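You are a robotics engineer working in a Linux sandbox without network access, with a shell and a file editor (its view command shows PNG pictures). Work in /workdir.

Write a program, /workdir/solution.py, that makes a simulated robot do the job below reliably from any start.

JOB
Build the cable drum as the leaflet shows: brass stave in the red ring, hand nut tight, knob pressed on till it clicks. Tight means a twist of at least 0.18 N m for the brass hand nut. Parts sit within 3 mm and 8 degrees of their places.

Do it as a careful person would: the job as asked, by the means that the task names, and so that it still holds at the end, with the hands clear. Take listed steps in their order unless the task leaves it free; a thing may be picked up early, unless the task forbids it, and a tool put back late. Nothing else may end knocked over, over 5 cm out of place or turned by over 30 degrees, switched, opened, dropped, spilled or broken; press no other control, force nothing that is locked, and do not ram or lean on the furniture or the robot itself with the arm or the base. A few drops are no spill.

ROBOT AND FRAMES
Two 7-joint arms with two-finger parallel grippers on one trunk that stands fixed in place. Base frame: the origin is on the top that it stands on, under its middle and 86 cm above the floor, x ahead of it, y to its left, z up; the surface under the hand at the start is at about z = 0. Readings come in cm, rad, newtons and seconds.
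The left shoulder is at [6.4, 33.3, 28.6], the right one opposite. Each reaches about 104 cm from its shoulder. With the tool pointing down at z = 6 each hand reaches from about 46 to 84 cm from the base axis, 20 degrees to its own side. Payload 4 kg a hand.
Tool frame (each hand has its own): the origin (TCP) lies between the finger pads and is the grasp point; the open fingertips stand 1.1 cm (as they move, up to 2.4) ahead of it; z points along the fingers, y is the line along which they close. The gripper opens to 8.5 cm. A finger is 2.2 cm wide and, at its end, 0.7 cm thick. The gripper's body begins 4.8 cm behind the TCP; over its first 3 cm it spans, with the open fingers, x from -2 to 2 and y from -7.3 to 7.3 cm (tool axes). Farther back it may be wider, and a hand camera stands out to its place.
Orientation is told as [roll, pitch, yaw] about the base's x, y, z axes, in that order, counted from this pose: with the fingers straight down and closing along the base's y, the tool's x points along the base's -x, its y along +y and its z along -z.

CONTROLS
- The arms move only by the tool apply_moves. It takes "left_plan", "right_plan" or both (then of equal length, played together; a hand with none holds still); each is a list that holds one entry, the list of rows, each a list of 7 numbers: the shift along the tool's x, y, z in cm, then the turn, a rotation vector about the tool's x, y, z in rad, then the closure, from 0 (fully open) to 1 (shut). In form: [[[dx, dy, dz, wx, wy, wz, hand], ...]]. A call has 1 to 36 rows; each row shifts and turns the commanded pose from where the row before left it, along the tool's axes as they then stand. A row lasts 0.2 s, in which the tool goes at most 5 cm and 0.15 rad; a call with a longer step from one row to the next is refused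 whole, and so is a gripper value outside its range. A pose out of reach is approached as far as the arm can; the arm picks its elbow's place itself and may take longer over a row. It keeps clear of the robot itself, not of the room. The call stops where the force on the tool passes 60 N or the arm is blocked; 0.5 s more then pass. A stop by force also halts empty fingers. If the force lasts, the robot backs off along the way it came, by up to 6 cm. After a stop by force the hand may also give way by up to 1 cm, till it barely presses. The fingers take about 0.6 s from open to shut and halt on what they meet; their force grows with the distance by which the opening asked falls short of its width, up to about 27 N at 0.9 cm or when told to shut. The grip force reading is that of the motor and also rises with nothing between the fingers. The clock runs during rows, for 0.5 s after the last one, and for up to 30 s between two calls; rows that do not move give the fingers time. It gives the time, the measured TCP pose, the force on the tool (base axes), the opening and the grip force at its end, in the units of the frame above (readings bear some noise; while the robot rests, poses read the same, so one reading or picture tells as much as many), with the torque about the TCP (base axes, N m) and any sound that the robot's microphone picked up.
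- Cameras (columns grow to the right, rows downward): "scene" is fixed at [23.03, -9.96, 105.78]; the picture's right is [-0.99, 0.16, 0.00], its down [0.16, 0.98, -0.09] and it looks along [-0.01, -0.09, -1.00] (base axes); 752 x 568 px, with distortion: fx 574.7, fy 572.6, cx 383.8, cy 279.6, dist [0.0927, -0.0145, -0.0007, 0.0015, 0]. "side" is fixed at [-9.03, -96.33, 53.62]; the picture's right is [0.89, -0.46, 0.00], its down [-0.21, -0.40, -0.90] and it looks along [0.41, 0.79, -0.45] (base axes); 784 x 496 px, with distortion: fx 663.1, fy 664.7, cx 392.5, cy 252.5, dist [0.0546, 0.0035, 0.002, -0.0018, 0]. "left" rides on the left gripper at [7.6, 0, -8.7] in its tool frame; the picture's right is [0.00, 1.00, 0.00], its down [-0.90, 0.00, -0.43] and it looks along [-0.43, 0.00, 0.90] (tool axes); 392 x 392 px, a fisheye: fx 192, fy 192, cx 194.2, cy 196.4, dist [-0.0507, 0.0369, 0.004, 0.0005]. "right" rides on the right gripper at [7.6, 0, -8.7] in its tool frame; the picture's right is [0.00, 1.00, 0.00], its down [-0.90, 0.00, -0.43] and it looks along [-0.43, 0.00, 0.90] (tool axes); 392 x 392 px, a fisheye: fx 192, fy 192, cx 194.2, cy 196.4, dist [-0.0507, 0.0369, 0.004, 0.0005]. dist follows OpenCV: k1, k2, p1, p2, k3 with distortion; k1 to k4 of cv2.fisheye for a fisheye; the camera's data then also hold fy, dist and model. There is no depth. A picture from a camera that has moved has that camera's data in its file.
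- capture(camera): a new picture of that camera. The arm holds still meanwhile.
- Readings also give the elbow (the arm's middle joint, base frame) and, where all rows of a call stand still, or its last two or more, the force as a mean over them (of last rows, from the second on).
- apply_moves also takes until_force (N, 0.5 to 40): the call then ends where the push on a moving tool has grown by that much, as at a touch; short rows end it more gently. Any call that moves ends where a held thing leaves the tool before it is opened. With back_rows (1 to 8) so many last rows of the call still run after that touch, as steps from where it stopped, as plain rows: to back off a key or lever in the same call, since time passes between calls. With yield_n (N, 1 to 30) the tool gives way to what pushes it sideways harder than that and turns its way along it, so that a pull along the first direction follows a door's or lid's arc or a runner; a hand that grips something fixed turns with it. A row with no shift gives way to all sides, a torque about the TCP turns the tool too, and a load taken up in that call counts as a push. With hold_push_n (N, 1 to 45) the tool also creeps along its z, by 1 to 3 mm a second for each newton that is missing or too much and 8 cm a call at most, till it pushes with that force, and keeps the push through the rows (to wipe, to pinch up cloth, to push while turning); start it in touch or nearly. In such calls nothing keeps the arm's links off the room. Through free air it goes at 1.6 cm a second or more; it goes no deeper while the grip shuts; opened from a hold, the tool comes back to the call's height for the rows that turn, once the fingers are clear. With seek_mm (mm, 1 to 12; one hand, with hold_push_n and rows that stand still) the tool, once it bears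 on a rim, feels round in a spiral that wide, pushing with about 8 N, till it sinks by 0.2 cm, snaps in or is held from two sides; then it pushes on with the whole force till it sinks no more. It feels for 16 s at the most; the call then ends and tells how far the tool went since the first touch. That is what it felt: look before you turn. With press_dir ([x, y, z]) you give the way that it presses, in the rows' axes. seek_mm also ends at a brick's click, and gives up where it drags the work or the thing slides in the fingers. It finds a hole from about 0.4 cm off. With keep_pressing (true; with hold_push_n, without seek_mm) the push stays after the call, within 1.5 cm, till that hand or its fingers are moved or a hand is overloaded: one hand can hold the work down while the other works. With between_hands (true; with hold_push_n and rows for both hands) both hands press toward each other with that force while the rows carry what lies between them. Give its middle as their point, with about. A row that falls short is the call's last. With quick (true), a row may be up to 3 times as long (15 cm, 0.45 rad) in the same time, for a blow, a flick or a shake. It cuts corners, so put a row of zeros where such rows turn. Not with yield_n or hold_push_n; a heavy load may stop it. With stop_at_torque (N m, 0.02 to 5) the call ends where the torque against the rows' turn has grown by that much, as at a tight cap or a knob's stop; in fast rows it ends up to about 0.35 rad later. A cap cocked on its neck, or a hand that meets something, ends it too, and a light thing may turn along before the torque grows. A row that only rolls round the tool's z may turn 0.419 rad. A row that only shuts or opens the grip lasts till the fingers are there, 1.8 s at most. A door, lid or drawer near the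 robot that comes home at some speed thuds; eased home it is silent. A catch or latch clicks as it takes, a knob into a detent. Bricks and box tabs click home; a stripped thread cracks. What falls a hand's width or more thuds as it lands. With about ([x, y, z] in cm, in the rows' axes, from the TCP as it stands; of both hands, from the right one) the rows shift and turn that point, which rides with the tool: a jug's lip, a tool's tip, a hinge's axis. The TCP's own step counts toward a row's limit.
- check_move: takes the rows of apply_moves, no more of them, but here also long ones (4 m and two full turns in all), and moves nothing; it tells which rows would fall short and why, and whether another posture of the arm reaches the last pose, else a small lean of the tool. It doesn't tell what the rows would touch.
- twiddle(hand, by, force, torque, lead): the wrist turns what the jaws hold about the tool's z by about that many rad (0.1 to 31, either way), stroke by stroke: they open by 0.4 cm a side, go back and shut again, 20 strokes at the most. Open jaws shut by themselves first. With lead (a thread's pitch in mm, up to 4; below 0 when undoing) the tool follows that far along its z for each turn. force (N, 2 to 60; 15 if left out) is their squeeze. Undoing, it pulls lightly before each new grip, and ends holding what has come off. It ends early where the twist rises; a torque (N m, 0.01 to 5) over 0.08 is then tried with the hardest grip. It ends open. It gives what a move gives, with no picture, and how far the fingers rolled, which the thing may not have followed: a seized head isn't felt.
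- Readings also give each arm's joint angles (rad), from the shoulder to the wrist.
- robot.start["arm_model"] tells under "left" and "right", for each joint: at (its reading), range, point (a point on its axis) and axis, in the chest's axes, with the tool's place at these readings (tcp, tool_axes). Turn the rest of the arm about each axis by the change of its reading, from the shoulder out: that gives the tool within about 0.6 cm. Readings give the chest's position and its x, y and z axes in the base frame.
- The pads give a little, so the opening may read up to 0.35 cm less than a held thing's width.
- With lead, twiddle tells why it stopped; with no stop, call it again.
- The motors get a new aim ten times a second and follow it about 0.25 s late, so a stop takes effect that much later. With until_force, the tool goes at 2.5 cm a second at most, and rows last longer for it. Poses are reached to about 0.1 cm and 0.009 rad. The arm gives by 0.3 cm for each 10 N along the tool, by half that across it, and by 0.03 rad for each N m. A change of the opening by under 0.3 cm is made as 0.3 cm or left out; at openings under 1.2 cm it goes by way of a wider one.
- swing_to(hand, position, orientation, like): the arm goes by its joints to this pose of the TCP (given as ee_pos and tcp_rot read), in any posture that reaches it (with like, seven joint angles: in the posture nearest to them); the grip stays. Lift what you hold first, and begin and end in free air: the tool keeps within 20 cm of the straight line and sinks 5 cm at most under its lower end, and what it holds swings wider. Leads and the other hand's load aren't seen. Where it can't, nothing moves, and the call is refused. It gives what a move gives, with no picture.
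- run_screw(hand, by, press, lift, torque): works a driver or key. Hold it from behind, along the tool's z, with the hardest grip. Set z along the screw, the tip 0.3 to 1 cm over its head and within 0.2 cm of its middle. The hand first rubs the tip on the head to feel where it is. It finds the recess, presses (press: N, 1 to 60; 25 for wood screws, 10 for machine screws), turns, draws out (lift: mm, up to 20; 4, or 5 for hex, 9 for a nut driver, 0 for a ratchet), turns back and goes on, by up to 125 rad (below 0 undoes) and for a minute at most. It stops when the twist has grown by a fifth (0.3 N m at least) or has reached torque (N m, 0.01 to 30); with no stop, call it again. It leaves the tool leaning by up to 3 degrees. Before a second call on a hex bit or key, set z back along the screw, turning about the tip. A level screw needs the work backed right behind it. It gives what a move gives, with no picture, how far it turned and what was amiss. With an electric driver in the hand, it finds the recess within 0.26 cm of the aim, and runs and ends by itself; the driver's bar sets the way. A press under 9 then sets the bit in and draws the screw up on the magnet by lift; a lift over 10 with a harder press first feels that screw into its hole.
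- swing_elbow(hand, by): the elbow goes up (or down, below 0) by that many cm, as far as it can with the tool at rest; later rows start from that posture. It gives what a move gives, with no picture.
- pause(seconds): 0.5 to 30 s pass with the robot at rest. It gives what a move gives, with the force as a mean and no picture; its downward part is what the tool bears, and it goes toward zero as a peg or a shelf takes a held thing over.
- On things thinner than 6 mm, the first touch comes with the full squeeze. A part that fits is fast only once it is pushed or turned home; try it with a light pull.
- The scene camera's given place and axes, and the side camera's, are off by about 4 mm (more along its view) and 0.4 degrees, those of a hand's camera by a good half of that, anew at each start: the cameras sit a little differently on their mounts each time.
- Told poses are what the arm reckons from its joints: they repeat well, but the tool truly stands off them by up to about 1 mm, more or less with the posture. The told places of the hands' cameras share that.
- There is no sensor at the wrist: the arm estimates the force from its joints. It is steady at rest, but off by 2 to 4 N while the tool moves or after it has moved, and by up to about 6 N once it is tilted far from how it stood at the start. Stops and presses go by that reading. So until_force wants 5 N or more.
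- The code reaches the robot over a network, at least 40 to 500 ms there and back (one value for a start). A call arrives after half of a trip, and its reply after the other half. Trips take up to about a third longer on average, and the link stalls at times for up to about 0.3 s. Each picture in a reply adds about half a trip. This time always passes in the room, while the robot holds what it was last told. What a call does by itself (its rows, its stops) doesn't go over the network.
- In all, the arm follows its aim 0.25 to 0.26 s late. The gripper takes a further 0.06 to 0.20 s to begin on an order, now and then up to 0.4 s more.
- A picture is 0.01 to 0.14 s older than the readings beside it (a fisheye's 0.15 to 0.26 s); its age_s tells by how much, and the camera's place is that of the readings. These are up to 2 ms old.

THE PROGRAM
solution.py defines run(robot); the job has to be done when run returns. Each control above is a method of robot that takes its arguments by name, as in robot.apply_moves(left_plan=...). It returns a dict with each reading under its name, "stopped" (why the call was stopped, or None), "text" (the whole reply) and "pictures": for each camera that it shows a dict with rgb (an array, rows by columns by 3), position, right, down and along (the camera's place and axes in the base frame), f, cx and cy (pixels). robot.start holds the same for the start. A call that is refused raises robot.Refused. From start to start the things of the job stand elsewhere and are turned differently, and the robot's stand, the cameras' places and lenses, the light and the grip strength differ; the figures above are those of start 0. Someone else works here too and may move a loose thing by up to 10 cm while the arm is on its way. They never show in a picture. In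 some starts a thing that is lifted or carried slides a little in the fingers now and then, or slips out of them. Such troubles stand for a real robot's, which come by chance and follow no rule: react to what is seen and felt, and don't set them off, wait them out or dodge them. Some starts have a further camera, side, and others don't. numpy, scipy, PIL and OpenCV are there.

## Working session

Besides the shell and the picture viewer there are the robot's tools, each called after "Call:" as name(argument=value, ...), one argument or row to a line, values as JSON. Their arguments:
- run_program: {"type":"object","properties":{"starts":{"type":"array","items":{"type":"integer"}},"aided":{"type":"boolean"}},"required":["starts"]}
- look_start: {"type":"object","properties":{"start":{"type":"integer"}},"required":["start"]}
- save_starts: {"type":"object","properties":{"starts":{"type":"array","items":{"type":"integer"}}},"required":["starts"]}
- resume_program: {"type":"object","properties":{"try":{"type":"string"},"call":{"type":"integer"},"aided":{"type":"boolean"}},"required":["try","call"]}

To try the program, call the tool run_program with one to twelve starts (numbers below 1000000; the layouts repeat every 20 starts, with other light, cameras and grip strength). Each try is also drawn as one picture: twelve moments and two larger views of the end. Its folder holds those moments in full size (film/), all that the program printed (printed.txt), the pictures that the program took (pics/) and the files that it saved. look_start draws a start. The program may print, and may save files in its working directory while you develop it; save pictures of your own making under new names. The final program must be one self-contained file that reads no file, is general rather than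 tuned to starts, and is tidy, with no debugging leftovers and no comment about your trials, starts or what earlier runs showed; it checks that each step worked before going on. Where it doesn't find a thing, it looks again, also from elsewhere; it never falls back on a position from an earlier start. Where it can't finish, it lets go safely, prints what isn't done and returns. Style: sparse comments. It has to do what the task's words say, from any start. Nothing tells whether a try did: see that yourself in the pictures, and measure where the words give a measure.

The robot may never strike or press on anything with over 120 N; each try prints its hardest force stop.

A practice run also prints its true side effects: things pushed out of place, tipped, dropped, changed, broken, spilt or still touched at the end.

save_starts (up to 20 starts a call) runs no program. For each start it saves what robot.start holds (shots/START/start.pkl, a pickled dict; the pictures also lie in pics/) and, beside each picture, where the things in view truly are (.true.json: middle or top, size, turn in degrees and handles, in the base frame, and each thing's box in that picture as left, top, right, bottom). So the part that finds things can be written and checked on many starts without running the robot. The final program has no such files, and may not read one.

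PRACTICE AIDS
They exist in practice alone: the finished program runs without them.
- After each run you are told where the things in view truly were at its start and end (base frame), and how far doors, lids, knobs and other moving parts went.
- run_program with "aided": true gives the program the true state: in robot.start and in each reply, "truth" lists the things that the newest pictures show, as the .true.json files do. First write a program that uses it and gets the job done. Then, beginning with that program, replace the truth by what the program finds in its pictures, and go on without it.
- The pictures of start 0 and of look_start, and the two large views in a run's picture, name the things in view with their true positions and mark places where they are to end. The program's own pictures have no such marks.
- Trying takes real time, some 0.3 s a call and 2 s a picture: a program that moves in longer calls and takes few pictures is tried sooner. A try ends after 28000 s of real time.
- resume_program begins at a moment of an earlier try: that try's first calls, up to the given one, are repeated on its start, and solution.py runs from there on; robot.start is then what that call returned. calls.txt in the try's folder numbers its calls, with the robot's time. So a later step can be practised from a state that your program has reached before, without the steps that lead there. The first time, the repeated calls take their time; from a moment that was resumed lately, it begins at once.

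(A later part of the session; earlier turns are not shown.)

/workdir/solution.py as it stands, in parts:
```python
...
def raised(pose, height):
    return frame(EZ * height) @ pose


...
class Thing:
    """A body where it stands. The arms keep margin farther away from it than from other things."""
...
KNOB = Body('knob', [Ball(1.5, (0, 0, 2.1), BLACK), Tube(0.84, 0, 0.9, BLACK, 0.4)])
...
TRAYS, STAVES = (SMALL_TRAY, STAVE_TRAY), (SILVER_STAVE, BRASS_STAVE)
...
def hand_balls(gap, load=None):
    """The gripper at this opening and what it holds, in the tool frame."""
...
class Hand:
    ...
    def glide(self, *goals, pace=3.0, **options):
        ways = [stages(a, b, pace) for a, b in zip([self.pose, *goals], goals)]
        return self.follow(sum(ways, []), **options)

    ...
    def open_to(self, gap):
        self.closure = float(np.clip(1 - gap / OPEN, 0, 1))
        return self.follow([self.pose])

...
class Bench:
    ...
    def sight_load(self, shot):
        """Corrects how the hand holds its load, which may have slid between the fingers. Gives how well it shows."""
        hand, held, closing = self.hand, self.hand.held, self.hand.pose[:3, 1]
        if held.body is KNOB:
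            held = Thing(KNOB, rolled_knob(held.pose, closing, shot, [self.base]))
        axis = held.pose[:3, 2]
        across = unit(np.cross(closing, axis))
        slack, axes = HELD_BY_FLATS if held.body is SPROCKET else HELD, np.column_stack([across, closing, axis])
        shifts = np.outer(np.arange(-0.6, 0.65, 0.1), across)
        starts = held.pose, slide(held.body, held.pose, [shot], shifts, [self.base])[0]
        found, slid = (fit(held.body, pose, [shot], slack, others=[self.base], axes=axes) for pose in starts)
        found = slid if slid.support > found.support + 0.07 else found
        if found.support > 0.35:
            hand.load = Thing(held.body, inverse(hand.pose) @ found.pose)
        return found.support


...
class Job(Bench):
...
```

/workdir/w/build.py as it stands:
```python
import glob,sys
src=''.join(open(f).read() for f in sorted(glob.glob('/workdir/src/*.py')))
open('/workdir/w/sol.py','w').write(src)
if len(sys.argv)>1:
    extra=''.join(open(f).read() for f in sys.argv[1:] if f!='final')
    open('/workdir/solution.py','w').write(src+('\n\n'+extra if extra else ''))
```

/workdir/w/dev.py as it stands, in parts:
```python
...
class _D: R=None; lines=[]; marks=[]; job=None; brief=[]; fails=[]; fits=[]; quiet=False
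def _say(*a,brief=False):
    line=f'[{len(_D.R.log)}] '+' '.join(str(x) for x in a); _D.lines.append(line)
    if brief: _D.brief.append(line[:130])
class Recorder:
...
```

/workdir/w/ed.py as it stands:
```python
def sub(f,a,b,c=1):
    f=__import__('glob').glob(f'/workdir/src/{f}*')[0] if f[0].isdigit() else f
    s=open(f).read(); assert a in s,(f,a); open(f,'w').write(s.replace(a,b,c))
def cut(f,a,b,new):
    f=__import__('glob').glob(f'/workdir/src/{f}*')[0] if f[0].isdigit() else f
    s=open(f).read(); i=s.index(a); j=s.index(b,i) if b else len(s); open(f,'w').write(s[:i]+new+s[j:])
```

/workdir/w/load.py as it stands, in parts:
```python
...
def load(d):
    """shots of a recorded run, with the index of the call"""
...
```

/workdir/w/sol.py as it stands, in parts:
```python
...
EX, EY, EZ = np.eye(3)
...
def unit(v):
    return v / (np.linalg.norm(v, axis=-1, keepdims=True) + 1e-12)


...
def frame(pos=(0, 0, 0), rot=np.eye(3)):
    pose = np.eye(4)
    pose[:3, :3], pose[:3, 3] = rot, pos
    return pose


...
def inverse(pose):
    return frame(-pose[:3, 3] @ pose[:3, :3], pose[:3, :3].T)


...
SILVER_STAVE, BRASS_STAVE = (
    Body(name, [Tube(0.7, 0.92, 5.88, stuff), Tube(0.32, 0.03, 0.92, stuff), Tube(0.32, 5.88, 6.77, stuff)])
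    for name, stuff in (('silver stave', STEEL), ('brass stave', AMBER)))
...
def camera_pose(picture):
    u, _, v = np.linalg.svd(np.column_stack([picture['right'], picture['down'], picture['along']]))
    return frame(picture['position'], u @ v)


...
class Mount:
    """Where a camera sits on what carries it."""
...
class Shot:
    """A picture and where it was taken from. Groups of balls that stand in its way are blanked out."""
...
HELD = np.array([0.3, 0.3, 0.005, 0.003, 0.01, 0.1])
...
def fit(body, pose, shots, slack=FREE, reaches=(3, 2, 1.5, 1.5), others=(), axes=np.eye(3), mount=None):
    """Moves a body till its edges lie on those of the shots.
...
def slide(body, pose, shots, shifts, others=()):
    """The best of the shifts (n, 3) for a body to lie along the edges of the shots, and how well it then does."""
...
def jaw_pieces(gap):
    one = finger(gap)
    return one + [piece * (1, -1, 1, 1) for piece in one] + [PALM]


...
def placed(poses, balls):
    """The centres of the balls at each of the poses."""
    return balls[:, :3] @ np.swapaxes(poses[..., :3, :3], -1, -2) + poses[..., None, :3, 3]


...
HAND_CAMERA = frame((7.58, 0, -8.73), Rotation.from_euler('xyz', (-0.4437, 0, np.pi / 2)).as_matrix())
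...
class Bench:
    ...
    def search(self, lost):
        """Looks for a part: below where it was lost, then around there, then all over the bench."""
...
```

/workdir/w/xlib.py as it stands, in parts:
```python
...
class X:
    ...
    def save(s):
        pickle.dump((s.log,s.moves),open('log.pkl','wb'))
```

View /workdir/w/look_026b.png

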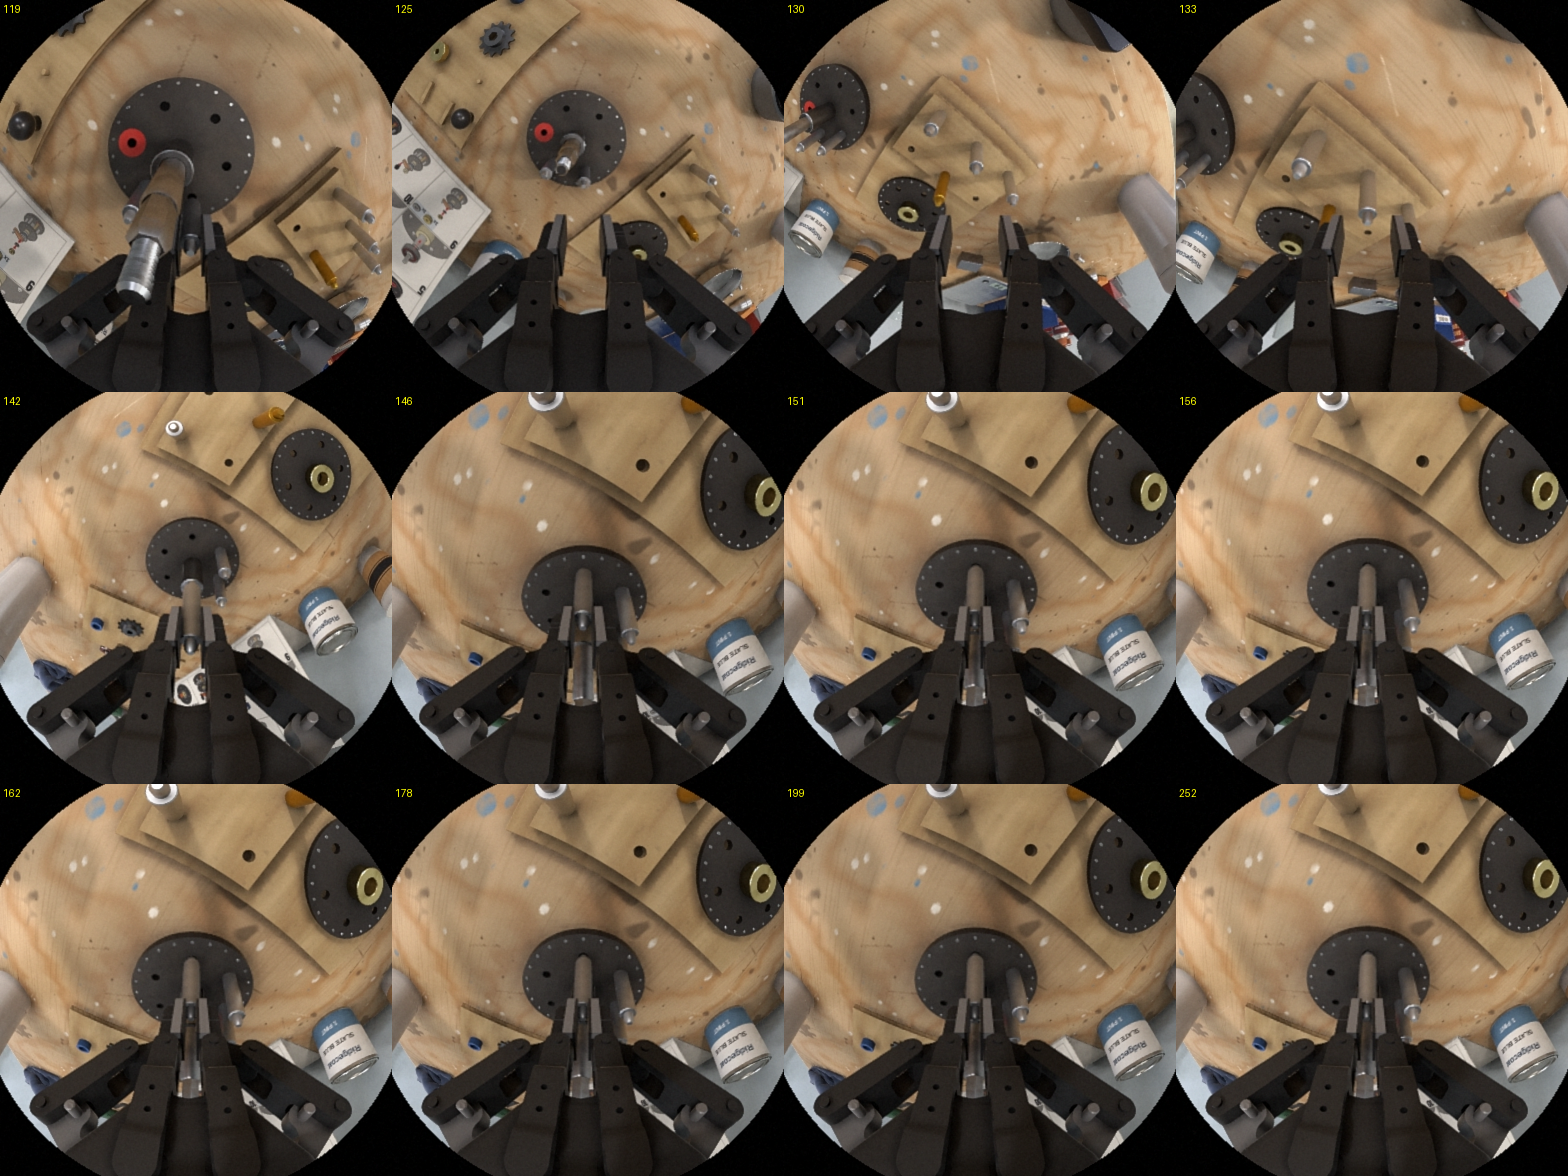

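```bash
cd /workdir && export OMP_NUM_THREADS=1 && python3 - <<'E'
import glob,re,numpy as np,collections
n=collections.Counter(); big=[]
for f in sorted(glob.glob('runs/0*_start*/dev.txt')):
    part=None; last=None
    for l in open(f):
        m=re.search(r'TAKE (.*?) \[',l)
        if m: part=m[1]; last=None; n[part]+=1
        m=re.search(r'^\[(\d+)\]\s+load d.*sup ([\d.]+) \| err \[(.*?)\] tilt (\S+)',l)
        if m:
            e=np.array(m[3].split(),float)
            if abs(e[2])>.3 and (last is None or abs(e[2]-last)>.25): big.append((f.split('/')[1],int(m[1]),part,m[2],e,m[4]))
            last=e[2]
print(n)
for b in big: print(*b)
E
sed -n 80,140p w/dev.py; cat runs/026_start100/pics/146_right.json
```

```text
Counter({'silver stave': 396, 'sleeve': 101, 'knob': 88, 'crank arm': 82, 'bearing': 81, 'sprocket': 81, 'hand nut': 76, 'washer': 75, 'collar': 73, 'top flange': 72, 'brass stave': 69})
012_start10 215 top flange 0.42 [ 0.16 -0.01  0.34] 0.2/1
012_start3 231 top flange 0.40 [-0.06 -0.01  0.34] 0.2/0
013_start22 601 crank arm 0.21 [0.36 0.49 1.65] 0.5/51
013_start24 319 silver stave 0.37 [ 0.88 -0.01 -0.44] 0.2/22
013_start27 632 crank arm 0.35 [0.25 0.04 1.34] 0.2/172
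013_start33 458 crank arm 0.45 [ 0.03 -0.15 -0.54] 0.2/10
016_start87 602 crank arm 0.32 [ 0.12 -0.11  2.06] 0.2/174
_wrap(Job,'sight_crank',lambda s:s.base.pose.copy(),_a)
_wrap(Job,'nip_up',None,lambda s,r,c,*a:_say('NIP %.2f'%r,'q7 %.2f'%s.hand.posture[6],brief=True))
_wrap(Job,'touch_top',None,lambda s,r,c,step:_say('TOP',step.body.name,'%.2f'%r,brief=True))
def _a(s,r,c,*goals,**k):
    if k.get('until_force')==TOUCH-1 and s.load:
        J=_D.job; p=inverse(J.base.pose)@s.pose@s.load.pose; _say(' down to',p[:3,3]-_D.step.seat[:3,3],'F',s.reading('wrist_force'),'' if r else 'NO STOP')
_wrap(Hand,'glide',None,_a)
def _a(s,r,c,poses,**k):
    if 'hold_push_n' in k: _say(' push',k['hold_push_n'],r and r[:60],'q7 %.2f'%s.posture[6],'z %.2f'%s.pose[2,3],'F',s.reading('wrist_force'),'T',s.reading('torque'),'gap',s.gap)
_wrap(Hand,'follow',None,_a)
def _a(s,r,c,control,**k):
    if control=='twiddle': _say(' twiddle',s.readings['text'][:200].replace('\n',' '),'z %.2f'%_D.job.hand.pose[2,3])
_wrap(Link,'call',None,_a)
_bog=best_on_guide
def best_on_guide(*a):
    r=_bog(*a); _D.bog=_D.bog[-5:]+[r]; return r
_D.bog=[]
def _b(s,step): _D.step=step
_wrap(Job,'install',_b); _wrap(Job,'lower',_b)
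_wrap(Job,'check_staves',None,lambda s,r,c:_say(' staves',[round(float(x[1]),2) for x in _D.bog]))
def _a(s,r,c,step):
    (f,m),(g,n)=_D.bog[-2:]; _mark('seated',f); _say(' seated',step.body.name,r,'dz %.2f merit %.2f; higher dz %.2f merit %.2f'%(f.pose[2,3]-step.seat[2,3],m,g.pose[2,3]-step.seat[2,3],n),_vs(f),brief=not r)
_wrap(Job,'on_its_seat',None,_a)
def _a(s,r,c,lost): _mark('found',r); _say('FOUND',r.body.name,r.middle,'from',lost.middle,_vs(r),brief=True)
_wrap(Bench,'search',None,_a)
_fp=find_part
def find_part(body,patch,others,*a):
    f,w=_fp(body,patch,others,*a); _say(' find',body.name,'%.2f'%w,f and f.middle,f and _vs(f),len(patch.shots)); return f,w
_wrap(Job,'make_room',lambda s,part:_say('MAKE ROOM',part.body.name,brief=True))
_run=run
def run(robot):
    R=_D.R=Recorder(robot)
    try: _run(R)
    except Exception: _say(_tb.format_exc()); print(_tb.format_exc()[-700:])
    finally:
        if not _D.quiet:
            _pickle.dump((R.start,R.log),open('rec.pkl','wb')); _pickle.dump(_D.marks,open('marks.pkl','wb'))
            open('dev.txt','w').write('\n'.join(_D.lines)+'\n')
            _D.fails and print('\n'.join(_D.fails))
            print(len(_D.brief),'notes;',' '.join(x.split('] ')[1][:24] for x in _D.brief if x.split('] ')[1][:3] in('NIP','TOP')))
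            print('calls',len(R.log),'sim',_D.job.link.readings['time'],'real %.0f robot %.0f'%(_time.time()-R.t0,R.spent))
{"position": [24.96, -2.91, 14.85], "right": [0.8613, 0.508, 0.0038], "down": [0.3837, -0.6554, 0.6507], "along": [0.3331, -0.559, -0.7593], "f": 192.0, "cx": 194.2, "cy": 196.4, "fy": 192.0, "dist": [-0.0507, 0.0369, 0.004, 0.0005], "model": "fisheye", "age_s": 0.242}
```

```bash
cd /workdir && export OMP_NUM_THREADS=1 && python3 w/build.py >/dev/null; cat > w/a1.py <<'E'
import json,sys,numpy as np
from PIL import Image
from sol import *
np.set_printoptions(precision=2,suppress=True,linewidth=220)
def shot_of(run,n,side,gap):
    d=json.load(open(f'runs/{run}/pics/{n}_{side}.json')); d['rgb']=np.array(Image.open(f'runs/{run}/pics/{n}_{side}.png').convert('RGB'))
    tool=camera_pose(d)@inverse(HAND_CAMERA)
    return Shot(d,Mount(HAND_CAMERA),tool,[np.column_stack([placed(tool,p),p[:,3]]) for p in jaw_pieces(gap)]),tool
if __name__=='__main__':
    tiles=[]
    for run,n in [('026_start111','157')]+[('026_start100',n) for n in '142 146 151 252 260 267'.split()]:
        s,tool=shot_of(run,n,'right',1.3); across=unit(np.cross(tool[:3,1],EZ)); best=[]
        for dz in np.arange(-8,-2,.1):
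            pose=frame(tool[:3,3]+dz*EZ); p,sc=slide(SILVER_STAVE,pose,[s],np.outer(np.arange(-1.5,1.5,.1),across))
            f=fit(SILVER_STAVE,p,[s],HELD,axes=np.column_stack([across,tool[:3,1],EZ])); best.append((f.support,dz,(f.pose[:3,3]-tool[:3,3])@across,f))
        best.sort(key=lambda b:-b[0]); print(run,n,'tcp',tool[:3,3],[np.array(b[:3]) for b in best[:4]])
        im=cv2.resize(s.rgb[130:290,140:250],None,fx=2.6,fy=2.6,interpolation=cv2.INTER_CUBIC); tiles.append(im)
    Image.fromarray(np.hstack(tiles)).save('w/look_026c.png')
E
python3 w/a1.py; cmp solution.py w/final_026.py && echo solution unchanged
```

```text
026_start111 157 tcp [ 33.16 -12.13  16.74] [array([ 0.56, -5.4 , -0.25]), array([ 0.56, -5.5 , -0.15]), array([ 0.55, -6.  ,  0.16]), array([ 0.55, -5.7 , -0.02])]
026_start100 142 tcp [ 29.89 -11.02  16.78] [array([ 0.46, -5.7 , -0.17]), array([ 0.45, -5.4 , -0.41]), array([ 0.44, -4.7 , -0.89]), array([ 0.44, -4.6 , -0.99])]
026_start100 146 tcp [ 29.86 -11.17   8.41] [array([ 0.45, -3.6 ,  1.35]), array([ 0.45, -2.1 ,  0.09]), array([ 0.45, -2.2 ,  0.2 ]), array([ 0.42, -3.4 ,  1.53])]
026_start100 151 tcp [ 29.98 -11.32   9.33] [array([ 0.44, -2.8 ,  0.59]), array([ 0.44, -3.5 ,  1.34]), array([ 0.43, -5.6 , -1.51]), array([ 0.43, -7.  , -0.65])]
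026_start100 252 tcp [ 30.32 -11.72   9.46] [array([ 0.59, -3.1 ,  0.36]), array([ 0.58, -3.  ,  0.27]), array([ 0.57, -2.9 ,  0.16]), array([ 0.56, -2.8 ,  0.06])]
026_start100 260 tcp [ 32.05 -19.23  26.1 ] [array([ 0.49, -3.  ,  1.35]), array([ 0.45, -2.6 , -0.8 ]), array([ 0.42, -3.4 , -0.02]), array([ 0.41, -3.5 ,  0.09])]
026_start100 267 tcp [ 30.17 -11.84  16.77] [array([ 0.4 , -3.3 ,  0.52]), array([ 0.4 , -3.4 ,  0.62]), array([ 0.39, -2.3 , -0.53]), array([ 0.39, -3.5 ,  0.73])]
solution unchanged
```

View /workdir/w/look_026c.png

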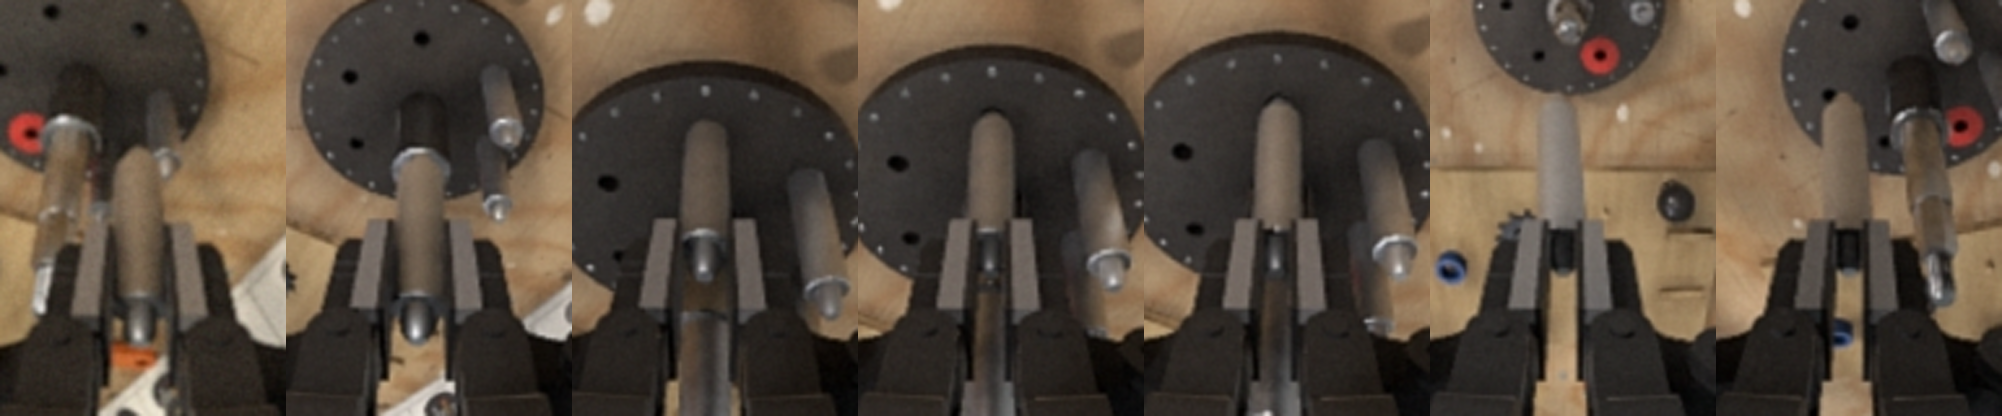

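```bash
cd /workdir && export OMP_NUM_THREADS=1 && python3 - <<'E'
import sys; sys.path.insert(0,'w')
from ed import *
sub('70','''        hand, held, closing = self.hand, self.hand.held, self.hand.pose[:3, 1]
        if held.body is KNOB:
''','''        hand, held, closing = self.hand, self.hand.held, self.hand.pose[:3, 1]
        if held.body in STAVES and hand.holds and hand.gap < 1.0:  # it has slid down and hangs by its pin
            fingertips = placed(hand.pose, hand_balls(hand.gap))[:, 2].min()
            held = Thing(held.body, raised(held.pose, fingertips - held.pose[2, 3] - held.body.solids[0].z1))
            hand.load = Thing(held.body, inverse(hand.pose) @ held.pose)
        if held.body is KNOB:
''')
E
cat > w/x6.py <<'E'

_ga=Recorder.__getattr__
def _live(s,name):
    f=_ga(s,name)
    def g(**kw):
        with open('live.txt','a') as o: o.write(f'{_time.strftime("%H:%M:%S")} {len(s.log)} > {name} {str(kw)[:150]}\n')
        open('dev.txt','w').write('\n'.join(_D.lines)+'\n')
        r=f(**kw)
        with open('live.txt','a') as o: o.write(f'{_time.strftime("%H:%M:%S")} {len(s.log)} < t {r.get("time")}\n')
        return r
    return g
Recorder.__getattr__=_live
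STEPS=STEPS[:7]
_D.pin=set()
def _forced(s,n):
    if s.worker.side!='left' or not s.hand.load or s.hand.load.body not in STAVES or len(s.seated) not in n or len(s.seated) in _D.pin: return False
    _D.pin.add(len(s.seated)); return True
_bo=Job.back_off
def _back(s):
    if _forced(s,(1,3)):
        h=s.hand; up=h.held.pose[2,3]+5.88-placed(h.pose,hand_balls(1.4))[:,2].min()+(.1 if len(s.seated)==1 else .35)
        h.open_to(2.0); h.glide(raised(h.pose,up),pace=.5); h.open_to(0); _say('PIN at rack, up %.2f'%up,'gap',h.gap,brief=True)
    _bo(s)
Job.back_off=_back
_aim=Job.aim
def _aim2(s):
    h=s.hand
    if h.held.pose[2,3]<2.5 and _forced(s,(2,4)):
        p=h.pose; h.glide(raised(p,-1.3),pace=.3,until_force=7); h.open_to(2.0); h.glide(raised(p,.3),pace=.5); h.open_to(0); _say('PIN in hole gap',h.gap,brief=True)
    return _aim(s)
Job.aim=_aim2
E
python3 w/build.py w/dev.py w/x6.py && python3 -c "import ast;ast.parse(open('solution.py').read())"
```

```text
(no output)
```

Call:
run_program(
  starts=[100,111,4,9],
  aided=true,
)

```text
start 100: the program ran to its end; ended at 355 s after 208 calls; force stops 0; side effects: none; picture: runs/027_start100/film.png
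truly, at the start (base frame, cm): flanged drum shaft middle [32.2, -15.1, 7.4], turned 31.0 degrees; brass stave middle [28.6, 4.5, 4.5], turned -90.0 degrees; silver stave middle [28.6, -1.3, 4.5], turned -90.0 degrees; silver stave middle [22.6, 10.3, 4.5], turned -90.0 degrees; silver stave middle [22.6, 4.5, 4.5], turned -90.0 degrees; silver stave middle [22.6, -1.3, 4.5], turned -90.0 degrees; silver stave middle [28.6, 10.3, 4.5], turned -90.0 degrees; long sleeve middle [22.6, -30.7, 3.5], turned -90.0 degrees; top flange middle [38.1, 4.5, 2.1], turned -90.0 degrees; red ball bearing middle [26.1, -47.4, 0.5], turned 111.0 degrees; blue collar middle [22.5, -36.1, 1.7], turned 70.0 degrees; drum sprocket middle [29.1, -33.5, 1.7], turned -90.0 degrees; orange crank arm middle [37.1, -49.9, 1.5], turned 47.0 degrees; thick washer middle [29.1, -42.0, 2.0], turned -90.0 degrees; brass hand nut middle [35.6, -40.5, 1.8], turned 90.0 degrees; black crank knob middle [40.2, -29.1, 2.8], turned 59.0 degrees
truly, at the end (base frame, cm): flanged drum shaft middle [32.2, -15.1, 7.4], turned 31.0 degrees; brass stave middle [34.4, -18.7, 3.7], turned -89.0 degrees; silver stave middle [34.3, -11.4, 3.7], turned -58.0 degrees; silver stave middle [28.1, -15.2, 3.7], turned 180.0 degrees; silver stave middle [30.1, -11.4, 3.7], turned 166.0 degrees; silver stave middle [30.1, -18.7, 3.7], turned -89.0 degrees; silver stave middle [36.5, -15.0, 3.7], turned -88.0 degrees; long sleeve middle [32.2, -15.1, 3.7], turned -164.0 degrees; top flange middle [38.1, 4.5, 2.1], turned -90.0 degrees; red ball bearing middle [26.1, -47.4, 0.5], turned 111.0 degrees; blue collar middle [22.5, -36.1, 1.7], turned 70.0 degrees; drum sprocket middle [29.1, -33.5, 1.7], turned -90.0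 degrees; orange crank arm middle [37.1, -49.9, 1.5], turned 47.0 degrees; thick washer middle [29.1, -42.0, 2.0], turned -90.0 degrees; brass hand nut middle [35.6, -40.5, 1.8], turned 90.0 degrees; black crank knob middle [40.2, -29.1, 2.8], turned 59.0 degrees
0 notes; 
calls 208 sim 354.6 real 1337 robot 1268

start 111: the program ran to its end; ended at 365 s after 213 calls; force stops 0; side effects: none; picture: runs/027_start111/film.png
truly, at the start (base frame, cm): flanged drum shaft middle [31.9, -16.4, 7.4], turned -19.0 degrees; brass stave middle [28.6, 4.5, 4.5], turned -90.0 degrees; silver stave middle [28.6, -1.3, 4.5], turned -90.0 degrees; silver stave middle [22.7, 10.3, 4.5], turned -90.0 degrees; silver stave middle [22.6, 4.5, 4.5], turned -90.0 degrees; silver stave middle [22.6, -1.3, 4.5], turned -90.0 degrees; silver stave middle [28.7, 10.3, 4.5], turned -90.0 degrees; long sleeve middle [15.3, -25.6, 1.3], turned -114.0 degrees; top flange middle [38.1, 4.4, 2.1], turned -90.0 degrees; red ball bearing middle [38.0, -43.6, 1.5], turned -39.0 degrees; blue collar middle [29.9, -49.8, 0.7], turned 50.0 degrees; drum sprocket middle [29.1, -33.5, 1.7], turned -90.0 degrees; orange crank arm middle [43.0, -39.0, 3.3], turned -171.0 degrees; thick washer middle [29.1, -42.0, 2.0], turned -90.0 degrees; brass hand nut middle [19.0, -46.7, 1.0], turned -57.0 degrees; black crank knob middle [37.5, -28.0, 2.8], turned -79.0 degrees
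truly, at the end (base frame, cm): flanged drum shaft middle [31.9, -16.3, 7.4], turned -19.0 degrees; brass stave middle [30.6, -20.3, 3.7], turned -79.0 degrees; silver stave middle [36.1, -15.6, 3.7], turned -94.0 degrees; silver stave middle [29.2, -13.1, 3.7], turned 130.0 degrees; silver stave middle [33.3, -12.3, 3.7], turned 161.0 degrees; silver stave middle [27.8, -17.1, 3.7], turned -95.0 degrees; silver stave middle [34.7, -19.5, 3.7], turned -5.0 degrees; long sleeve middle [32.0, -16.3, 3.7], turned -173.0 degrees; top flange middle [38.1, 4.4, 2.1], turned -90.0 degrees; red ball bearing middle [38.0, -43.6, 1.5], turned -39.0 degrees; blue collar middle [29.9, -49.8, 0.7], turned 50.0 degrees; drum sprocket middle [29.1, -33.5, 1.7], turned -90.0 degrees; orange crank arm middle [43.0, -39.0, 3.3], turned -171.0 degrees; thick washer middle [29.1, -42.0, 2.0], turned -90.0 degrees; brass hand nut middle [19.0, -46.7, 1.0], turned -57.0 degrees; black crank knob middle [37.5, -28.0, 2.8], turned -79.0 degrees
0 notes; 
calls 213 sim 364.6 real 1362 robot 1267

start 4: the program ran to its end; ended at 494 s after 239 calls; force stops 0; side effects: none; picture: runs/027_start4/film.png
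truly, at the start (base frame, cm): flanged drum shaft middle [35.4, 28.1, 7.4], turned -126.0 degrees; brass stave middle [49.8, 42.4, 4.5], turned -126.0 degrees; silver stave middle [46.4, 37.7, 4.5], turned -126.0 degrees; silver stave middle [48.3, 50.6, 4.5], turned -126.0 degrees; silver stave middle [44.9, 45.9, 4.5], turned -126.0 degrees; silver stave middle [41.5, 41.2, 4.5], turned -126.0 degrees; silver stave middle [53.2, 47.1, 4.5], turned -126.0 degrees; long sleeve middle [21.6, 19.6, 3.5], turned -133.0 degrees; top flange middle [57.5, 36.8, 2.1], turned -126.0 degrees; red ball bearing middle [21.1, -0.9, 1.3], turned 70.0 degrees; blue collar middle [32.3, 1.3, 1.7], turned 85.0 degrees; drum sprocket middle [24.4, 13.1, 1.7], turned -133.0 degrees; orange crank arm middle [15.5, 17.2, 2.5], turned 132.0 degrees; thick washer middle [18.6, 6.9, 2.0], turned -133.0 degrees; brass hand nut middle [11.7, 1.0, 0.8], turned -174.0 degrees; black crank knob middle [40.1, 16.0, 1.5], turned -83.0 degrees
truly, at the end (base frame, cm): flanged drum shaft middle [35.4, 28.1, 7.4], turned -126.0 degrees; brass stave middle [32.0, 30.6, 3.7], turned -111.0 degrees; silver stave middle [31.5, 26.4, 3.7], turned -171.0 degrees; silver stave middle [39.2, 29.8, 3.7], turned 126.0 degrees; silver stave middle [38.8, 25.6, 3.7], turned -126.0 degrees; silver stave middle [35.9, 32.2, 3.7], turned 98.0 degrees; silver stave middle [35.0, 23.8, 3.7], turned -128.0 degrees; long sleeve middle [35.4, 28.1, 3.7], turned -124.0 degrees; top flange middle [57.5, 36.8, 2.1], turned -126.0 degrees; red ball bearing middle [21.1, -0.9, 1.3], turned 70.0 degrees; blue collar middle [32.3, 1.3, 1.7], turned 85.0 degrees; drum sprocket middle [24.4, 13.1, 1.7], turned -133.0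 degrees; orange crank arm middle [15.5, 17.2, 2.5], turned 132.0 degrees; thick washer middle [18.6, 6.9, 2.0], turned -133.0 degrees; brass hand nut middle [11.7, 1.0, 0.8], turned -174.0 degrees; black crank knob middle [40.1, 16.0, 1.5], turned -83.0 degrees
5 notes; 
calls 239 sim 493.4 real 1805 robot 1692

start 9: the program ran to its end; ended at 680 s after 314 calls; force stops 0; side effects: none; picture: runs/027_start9/film.png
truly, at the start (base frame, cm): flanged drum shaft middle [34.0, 28.0, 7.4], turned 82.0 degrees; brass stave middle [49.8, 41.7, 4.5], turned -133.0 degrees; silver stave middle [45.9, 37.5, 4.5], turned -133.0 degrees; silver stave middle [49.3, 50.1, 4.5], turned -133.0 degrees; silver stave middle [45.4, 45.8, 4.5], turned -133.0 degrees; silver stave middle [41.5, 41.5, 4.5], turned -133.0 degrees; silver stave middle [53.7, 46.0, 4.5], turned -133.0 degrees; long sleeve middle [22.6, 18.9, 3.5], turned -135.0 degrees; top flange middle [57.7, 24.5, 1.9], turned -42.0 degrees; red ball bearing middle [18.5, 14.8, 1.5], turned -135.0 degrees; blue collar middle [33.3, -3.4, 1.3], turned 39.0 degrees; drum sprocket middle [25.2, 12.3, 1.7], turned -135.0 degrees; orange crank arm middle [18.2, -1.5, 1.5], turned -64.0 degrees; thick washer middle [19.2, 6.3, 2.0], turned -135.0 degrees; brass hand nut middle [29.0, 5.5, 1.8], turned -132.0 degrees; black crank knob middle [36.5, 7.2, 2.8], turned -32.0 degrees
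truly, at the end (base frame, cm): flanged drum shaft middle [34.0, 28.0, 7.4], turned 82.0 degrees; brass stave middle [38.2, 27.4, 3.7], turned -143.0 degrees; silver stave middle [32.4, 31.9, 3.7], turned -101.0 degrees; silver stave middle [35.6, 24.0, 3.7], turned -159.0 degrees; silver stave middle [31.4, 24.7, 3.7], turned -147.0 degrees; silver stave middle [29.9, 28.6, 3.7], turned 81.0 degrees; silver stave middle [36.6, 31.3, 3.7], turned -143.0 degrees; long sleeve middle [34.0, 28.0, 3.7], turned -112.0 degrees; top flange middle [57.7, 24.5, 1.9], turned -42.0 degrees; red ball bearing middle [18.5, 14.8, 1.5], turned -135.0 degrees; blue collar middle [33.3, -3.4, 1.3], turned 39.0 degrees; drum sprocket middle [25.2, 12.3, 1.7], turned -135.0 degrees; orange crank arm middle [18.2, -1.5, 1.5], turned -64.0 degrees; thick washer middle [19.2, 6.3, 2.0], turned -135.0 degrees; brass hand nut middle [29.0, 5.5, 1.8], turned -132.0 degrees; black crank knob middle [36.5, 7.2, 2.8], turned -32.0 degrees
9 notes; 
calls 314 sim 680.0 real 2646 robot 2220
```

```bash
cd /workdir; for s in 4 9; do echo "=== $s"; grep -v "as much as was asked" runs/027_start$s/dev.txt | awk '/TAKE silver/{on=1} on' | grep -v " part d\| drum d\|held gap" | sed -E 's/  +/ /g; s/\[ /[/g; s/ \]/]/g; s/(^|[^0-9])0\./\1./g' | cut -c1-140; done
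```

```text
=== 4
[69] TAKE silver stave [46.35 37.68 4.5] tilt 0 cost 2.9 lean 0 w 1.4/3.2 left t 182.3
[82] PIN at rack, up 2.01 gap .81
[87] load d [-.05 .01 1.9] [-. .2 .] sup .53 | err [-.02 -.02 .12] tilt .1/0
[90] load d [-. .01 .] [. . .] sup .66 | err [-.04 -.02 .17] tilt .2/0
[93] load d [.01 -.01 -.] [-. .2 .] sup .56 | err [-.05 .01 .1] tilt .4/0
[95] down to [-.02 -.05 .1] F [1.6 -.6 -.1] 
[99] seated silver stave True dz -.04 merit .55; higher dz -.02 merit .54 | err [.06 .01 -.04] tilt .1/0
[99] TAKE silver stave [53.16 47.07 4.5] tilt 0 cost 1.7 lean 0 w 1.4/3.2 left t 258.2
[114] load d [-.06 .02 -.] [. -.2 .] sup .60 | err [.02 .03 -.04] tilt .6/1
[116] down to [-.02 -.01 .3] F [3.8 -1.8 -1.2] NO STOP
[119] PIN in hole gap .81
[121] load d [-.12 .02 1.9] [-. -. .] sup .35 | err [.03 .05 .08] tilt .1/0
[123] down to [-. -. .08] F [1.9 -2.7 .2] 
[127] seated silver stave True dz -.08 merit .38; higher dz -.04 merit .38 | err [-.08 .09 -.08] tilt .0/0
[127] TAKE silver stave [44.9 45.9 4.5] tilt 0 cost 1.3 lean 0 w 1.4/3.2 left t 303.4
[141] PIN at rack, up 2.26 gap .81
[145] load d [.04 -.02 1.9] [. .1 -.] sup .60 | err [-.04 .05 .37] tilt .1/1
[148] load d [.01 .01 .] [. .1 -.] sup .77 | err [-.09 .08 .4] tilt .2/1
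[151] load d [.02 . -.] [. .1 -.] sup .55 | err [-.13 .05 .3] tilt .2/0
[153] down to [-.02 .05 .35] F [1.7 .9 1.3] 
[157] seated silver stave True dz -.06 merit .60; higher dz .96 merit .48 | err [-.04 . -.06] tilt .2/0
[157] TAKE silver stave [48.31 50.6 4.5] tilt 0 cost 2.5 lean -15 w 1.4/3.2 left t 348.0
[172] load d [-.06 -.02 .02] [-. -.1 -.] sup .49 | err [-.09 -.01 -.07] tilt .3/1
[174] down to [-.02 -.01 .4] F [1.6 -1.1 .2] NO STOP
[177] PIN in hole gap .81
[179] load d [.52 .01 2.02] [. . -.] sup .71 | err [.01 .05 -.04] tilt .2/1
[181] down to [-.03 .01 -.02] F [.9 .5 .5] 
[185] seated silver stave True dz -.00 merit .62; higher dz .01 merit .62 | err [.02 .02 -.] tilt .2/0
[185] TAKE silver stave [41.49 41.21 4.5] tilt 0 cost 2.3 lean 0 w 1.4/3.2 left t 395.5
[199] load d [-.05 -.03 .] [-. -.1 -.] sup .53 | err [-.03 .04 .04] tilt .1/0
[202] load d [.02 .08 .] [. -.1 .] sup .51 | err [-.1 .01 -.02] tilt .2/0
[204] down to [.02 -.01 .01] F [2.3 -.2 2.1] 
[208] seated silver stave True dz -.07 merit .43; higher dz -.05 merit .42 | err [-.05 .05 -.07] tilt .1/0
[208] TAKE brass stave [49.76 42.38 4.5] tilt 0 cost 2.6 lean 0 w 1.4/3.2 left t 436.4
[223] load d [. .03 .] [-. -. -.] sup .52 | err [-.11 . .] tilt .3/1
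[226] load d [.07 -.06 -.] [-. -. .] sup .51 | err [.05 .05 .02] tilt .3/0
[228] down to [-.03 -.03 -.02] F [1.2 -.6 1.2] 
[238] seated brass stave True dz -.02 merit .37; higher dz .07 merit .37 | err [-.01 -.08 -.02] tilt .1/0
=== 9
[56] TAKE silver stave [53.76 45.92 4.5] tilt 0 cost 1.6 lean 0 w 1.4/3.2 left t 136.2
[69] PIN at rack, up 2.08 gap .75
[73] load d [.01 .03 1.97] [-. . -.] sup .54 | err [-.03 -.12 .22] tilt .2/0
[76] load d [-.02 -. .] [. .1 -.] sup .56 | err [-.05 -.08 .24] tilt .3/0
[79] load d [.02 .01 .01] [. .1 -.] sup .56 | err [-.07 -.08 .17] tilt .2/1
[81] down to [-.04 -.03 .19] F [.1 1.2 .9] 
[85] seated silver stave True dz .02 merit .49; higher dz .04 merit .49 | err [. -.11 .02] tilt .0/0
[85] TAKE silver stave [45.87 37.42 4.5] tilt 0 cost 2.5 lean 0 w 1.4/3.2 left t 182.0
[99] load d [-.02 .04 .] [. -.1 .] sup .61 | err [-.05 -.07 .01] tilt .1/1
[101] down to [-. -.01 .23] F [-1.9 1.9 -1.5] NO STOP
[104] PIN in hole gap .81
[106] load d [-.06 -.02 1.87] [-. . .] sup .48 | err [.04 .02 .07] tilt .2/1
[108] down to [-.02 .07 .05] F [-.1 .2 .5] 
[112] seated silver stave True dz -.20 merit .44; higher dz -.18 merit .44 | err [.07 -.07 -.2] tilt .0/0
[112] TAKE silver stave [41.47 41.5 4.5] tilt 0 cost 3.5 lean -45 w 1.4/3.2 left t 226.6
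[125] PIN at rack, up 2.99 gap .0
[130] load d [. . .] [. . .] sup .25 | err [-2.51 -3.37 10.23] tilt .2/0
[133] load d [. . .] [. . .] sup .14 | err [-2.58 -3.35 1.5] tilt .1/0
[135] down to [-.03 -.03 -.56] F [-.4 .5 -.6] NO STOP
[135] TROUBLE the silver stave slipped (merit .44 gap .0)
[146] seated silver stave False dz -.08 merit .29; higher dz .55 merit .30 | err [-2.54 -3.37 -.08] tilt .1/0
[153] find silver stave .32 [9.84 38.4 .7] | err [.14 . -.] tilt 90.0/90 2
[159] find silver stave .31 [9.78 38.44 .7] | err [.08 .04 -.] tilt 90.0/90 4
[159] FOUND silver stave [9.78 38.44 .7] from [29.89 28.48 3.16] | err [.08 .04 -.] tilt 90.0/90
[159] TAKE silver stave [9.78 38.44 .7] tilt 90 cost 7.6 lean -30 w 1.4/3.2 left t 343.1
[177] load d [. . .] [. . .] sup .29 | err [.35 1.84 -.9] tilt .2/57
[180] load d [. . .] [. . .] sup .23 | err [.29 1.78 -.9] tilt .3/57
[182] down to [.05 . -.51] F [.5 3.2 .] NO STOP
[194] seated silver stave False dz .24 merit .22; higher dz .63 merit .23 | err [-1.17 1.33 2.04] tilt .0/90
[200] find silver stave .29 [31.01 27.19 1.9] | err [.01 -.01 -.] tilt 90.0/90 2
[207] find silver stave .35 [31.01 27.16 1.9] | err [.01 -.04 -.] tilt 90.0/90 4
[207] FOUND silver stave [31.01 27.16 1.9] from [29.87 28.53 3.19] | err [.01 -.04 -.] tilt 90.0/90
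[207] TAKE silver stave [31.01 27.16 1.9] tilt 90 cost 10.5 lean 60 w 1.4/3.2 left t 459.1
[228] load d [-.01 .05 -.02] [-. . -.] sup .45 | err [-.01 -.09 -.03] tilt .4/1
[231] load d [.01 -.01 .01] [. . .] sup .41 | err [.02 -.06 .] tilt .1/1
[233] down to [.01 -.03 .02] F [-.8 .3 -.3] 
[237] seated silver stave True dz .07 merit .60; higher dz .10 merit .60 | err [-.1 -.09 .07] tilt .0/0
[237] TAKE silver stave [45.42 45.75 4.5] tilt 0 cost 2.5 lean 15 w 1.4/3.2 left t 545.8
[253] load d [-.02 -.04 -.] [-. -. -.] sup .46 | err [-.05 -.11 .06] tilt .1/0
[255] down to [-.03 .02 .28] F [-.2 .7 .] NO STOP
[258] PIN in hole gap .81
[260] load d [-.49 -.08 2.07] [-. . -.] sup .56 | err [-.07 -.16 -.03] tilt .3/1
[262] down to [.02 .03 -.04] F [-.9 2.6 .3] 
[266] seated silver stave True dz -.07 merit .70; higher dz -.01 merit .68 | err [-.02 -.06 -.07] tilt .1/0
[266] TAKE silver stave [49.36 50. 4.5] tilt 0 cost 1.8 lean 0 w 1.4/3.2 left t 597.5
[281] load d [-.01 -. .] [. -.2 .] sup .60 | err [-.02 -.01 .01] tilt .2/0
[284] load d [. -.02 .] [. -.1 .] sup .67 | err [-.05 -.05 -.01] tilt .1/0
[286] down to [-.03 . -.01] F [.3 1. .8] 
[290] seated silver stave True dz -.13 merit .51; higher dz -.11 merit .51 | err [-.11 .07 -.13] tilt .0/0
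[290] TAKE brass stave [49.82 41.67 4.5] tilt 0 cost 1.7 lean 0 w 1.4/3.2 left t 638.0
[304] load d [-.07 -.02 .] [-. -.3 -.] sup .55 | err [.04 -. .02] tilt .4/0
[307] load d [. -. .] [. -.1 .] sup .52 | err [-. -.06 -.01] tilt .1/0
[309] down to [.03 -.02 .] F [-.5 .3 -.1] 
[313] seated brass stave True dz -.22 merit .39; higher dz -.06 merit .38 | err [-.08 -.09 -.22] tilt .2/0
```

```bash
cd /workdir && export OMP_NUM_THREADS=1 && python3 - <<'E'
import glob,re,numpy as np
g=[]
for f in sorted(glob.glob('runs/0*_start*/dev.txt')):
    w=None
    for l in open(f):
        m=re.search(r'TAKE (.*?) \[.* w ([\d.]+)/',l)
        if m: w=(m[1],float(m[2]))
        m=re.search(r'held gap ([\d.]+)',l)
        if m and w and 'stave' in w[0] and w[1]==1.4 and '027' not in f: g.append(float(m[1]))
g=np.array(g); print(len(g),np.sort(g)[:12],np.percentile(g,[5,50,100]))
E
python3 w/build.py final && cp -r src src_028 && cp solution.py w/final_028.py && awk 'length>120{print FNR": "length}' solution.py; diff w/final_026.py solution.py
```

```text
400 [0.32 1.34 1.34 1.34 1.34 1.34 1.34 1.34 1.35 1.35 1.35 1.35] [1.35 1.4  1.41]
1604a1605,1608
>         if held.body in STAVES and hand.holds and hand.gap < 1.0:  # it has slid down and hangs by its pin
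>             fingertips = placed(hand.pose, hand_balls(hand.gap))[:, 2].min()
>             held = Thing(held.body, raised(held.pose, fingertips - held.pose[2, 3] - held.body.solids[0].z1))
>             hand.load = Thing(held.body, inverse(hand.pose) @ held.pose)
```

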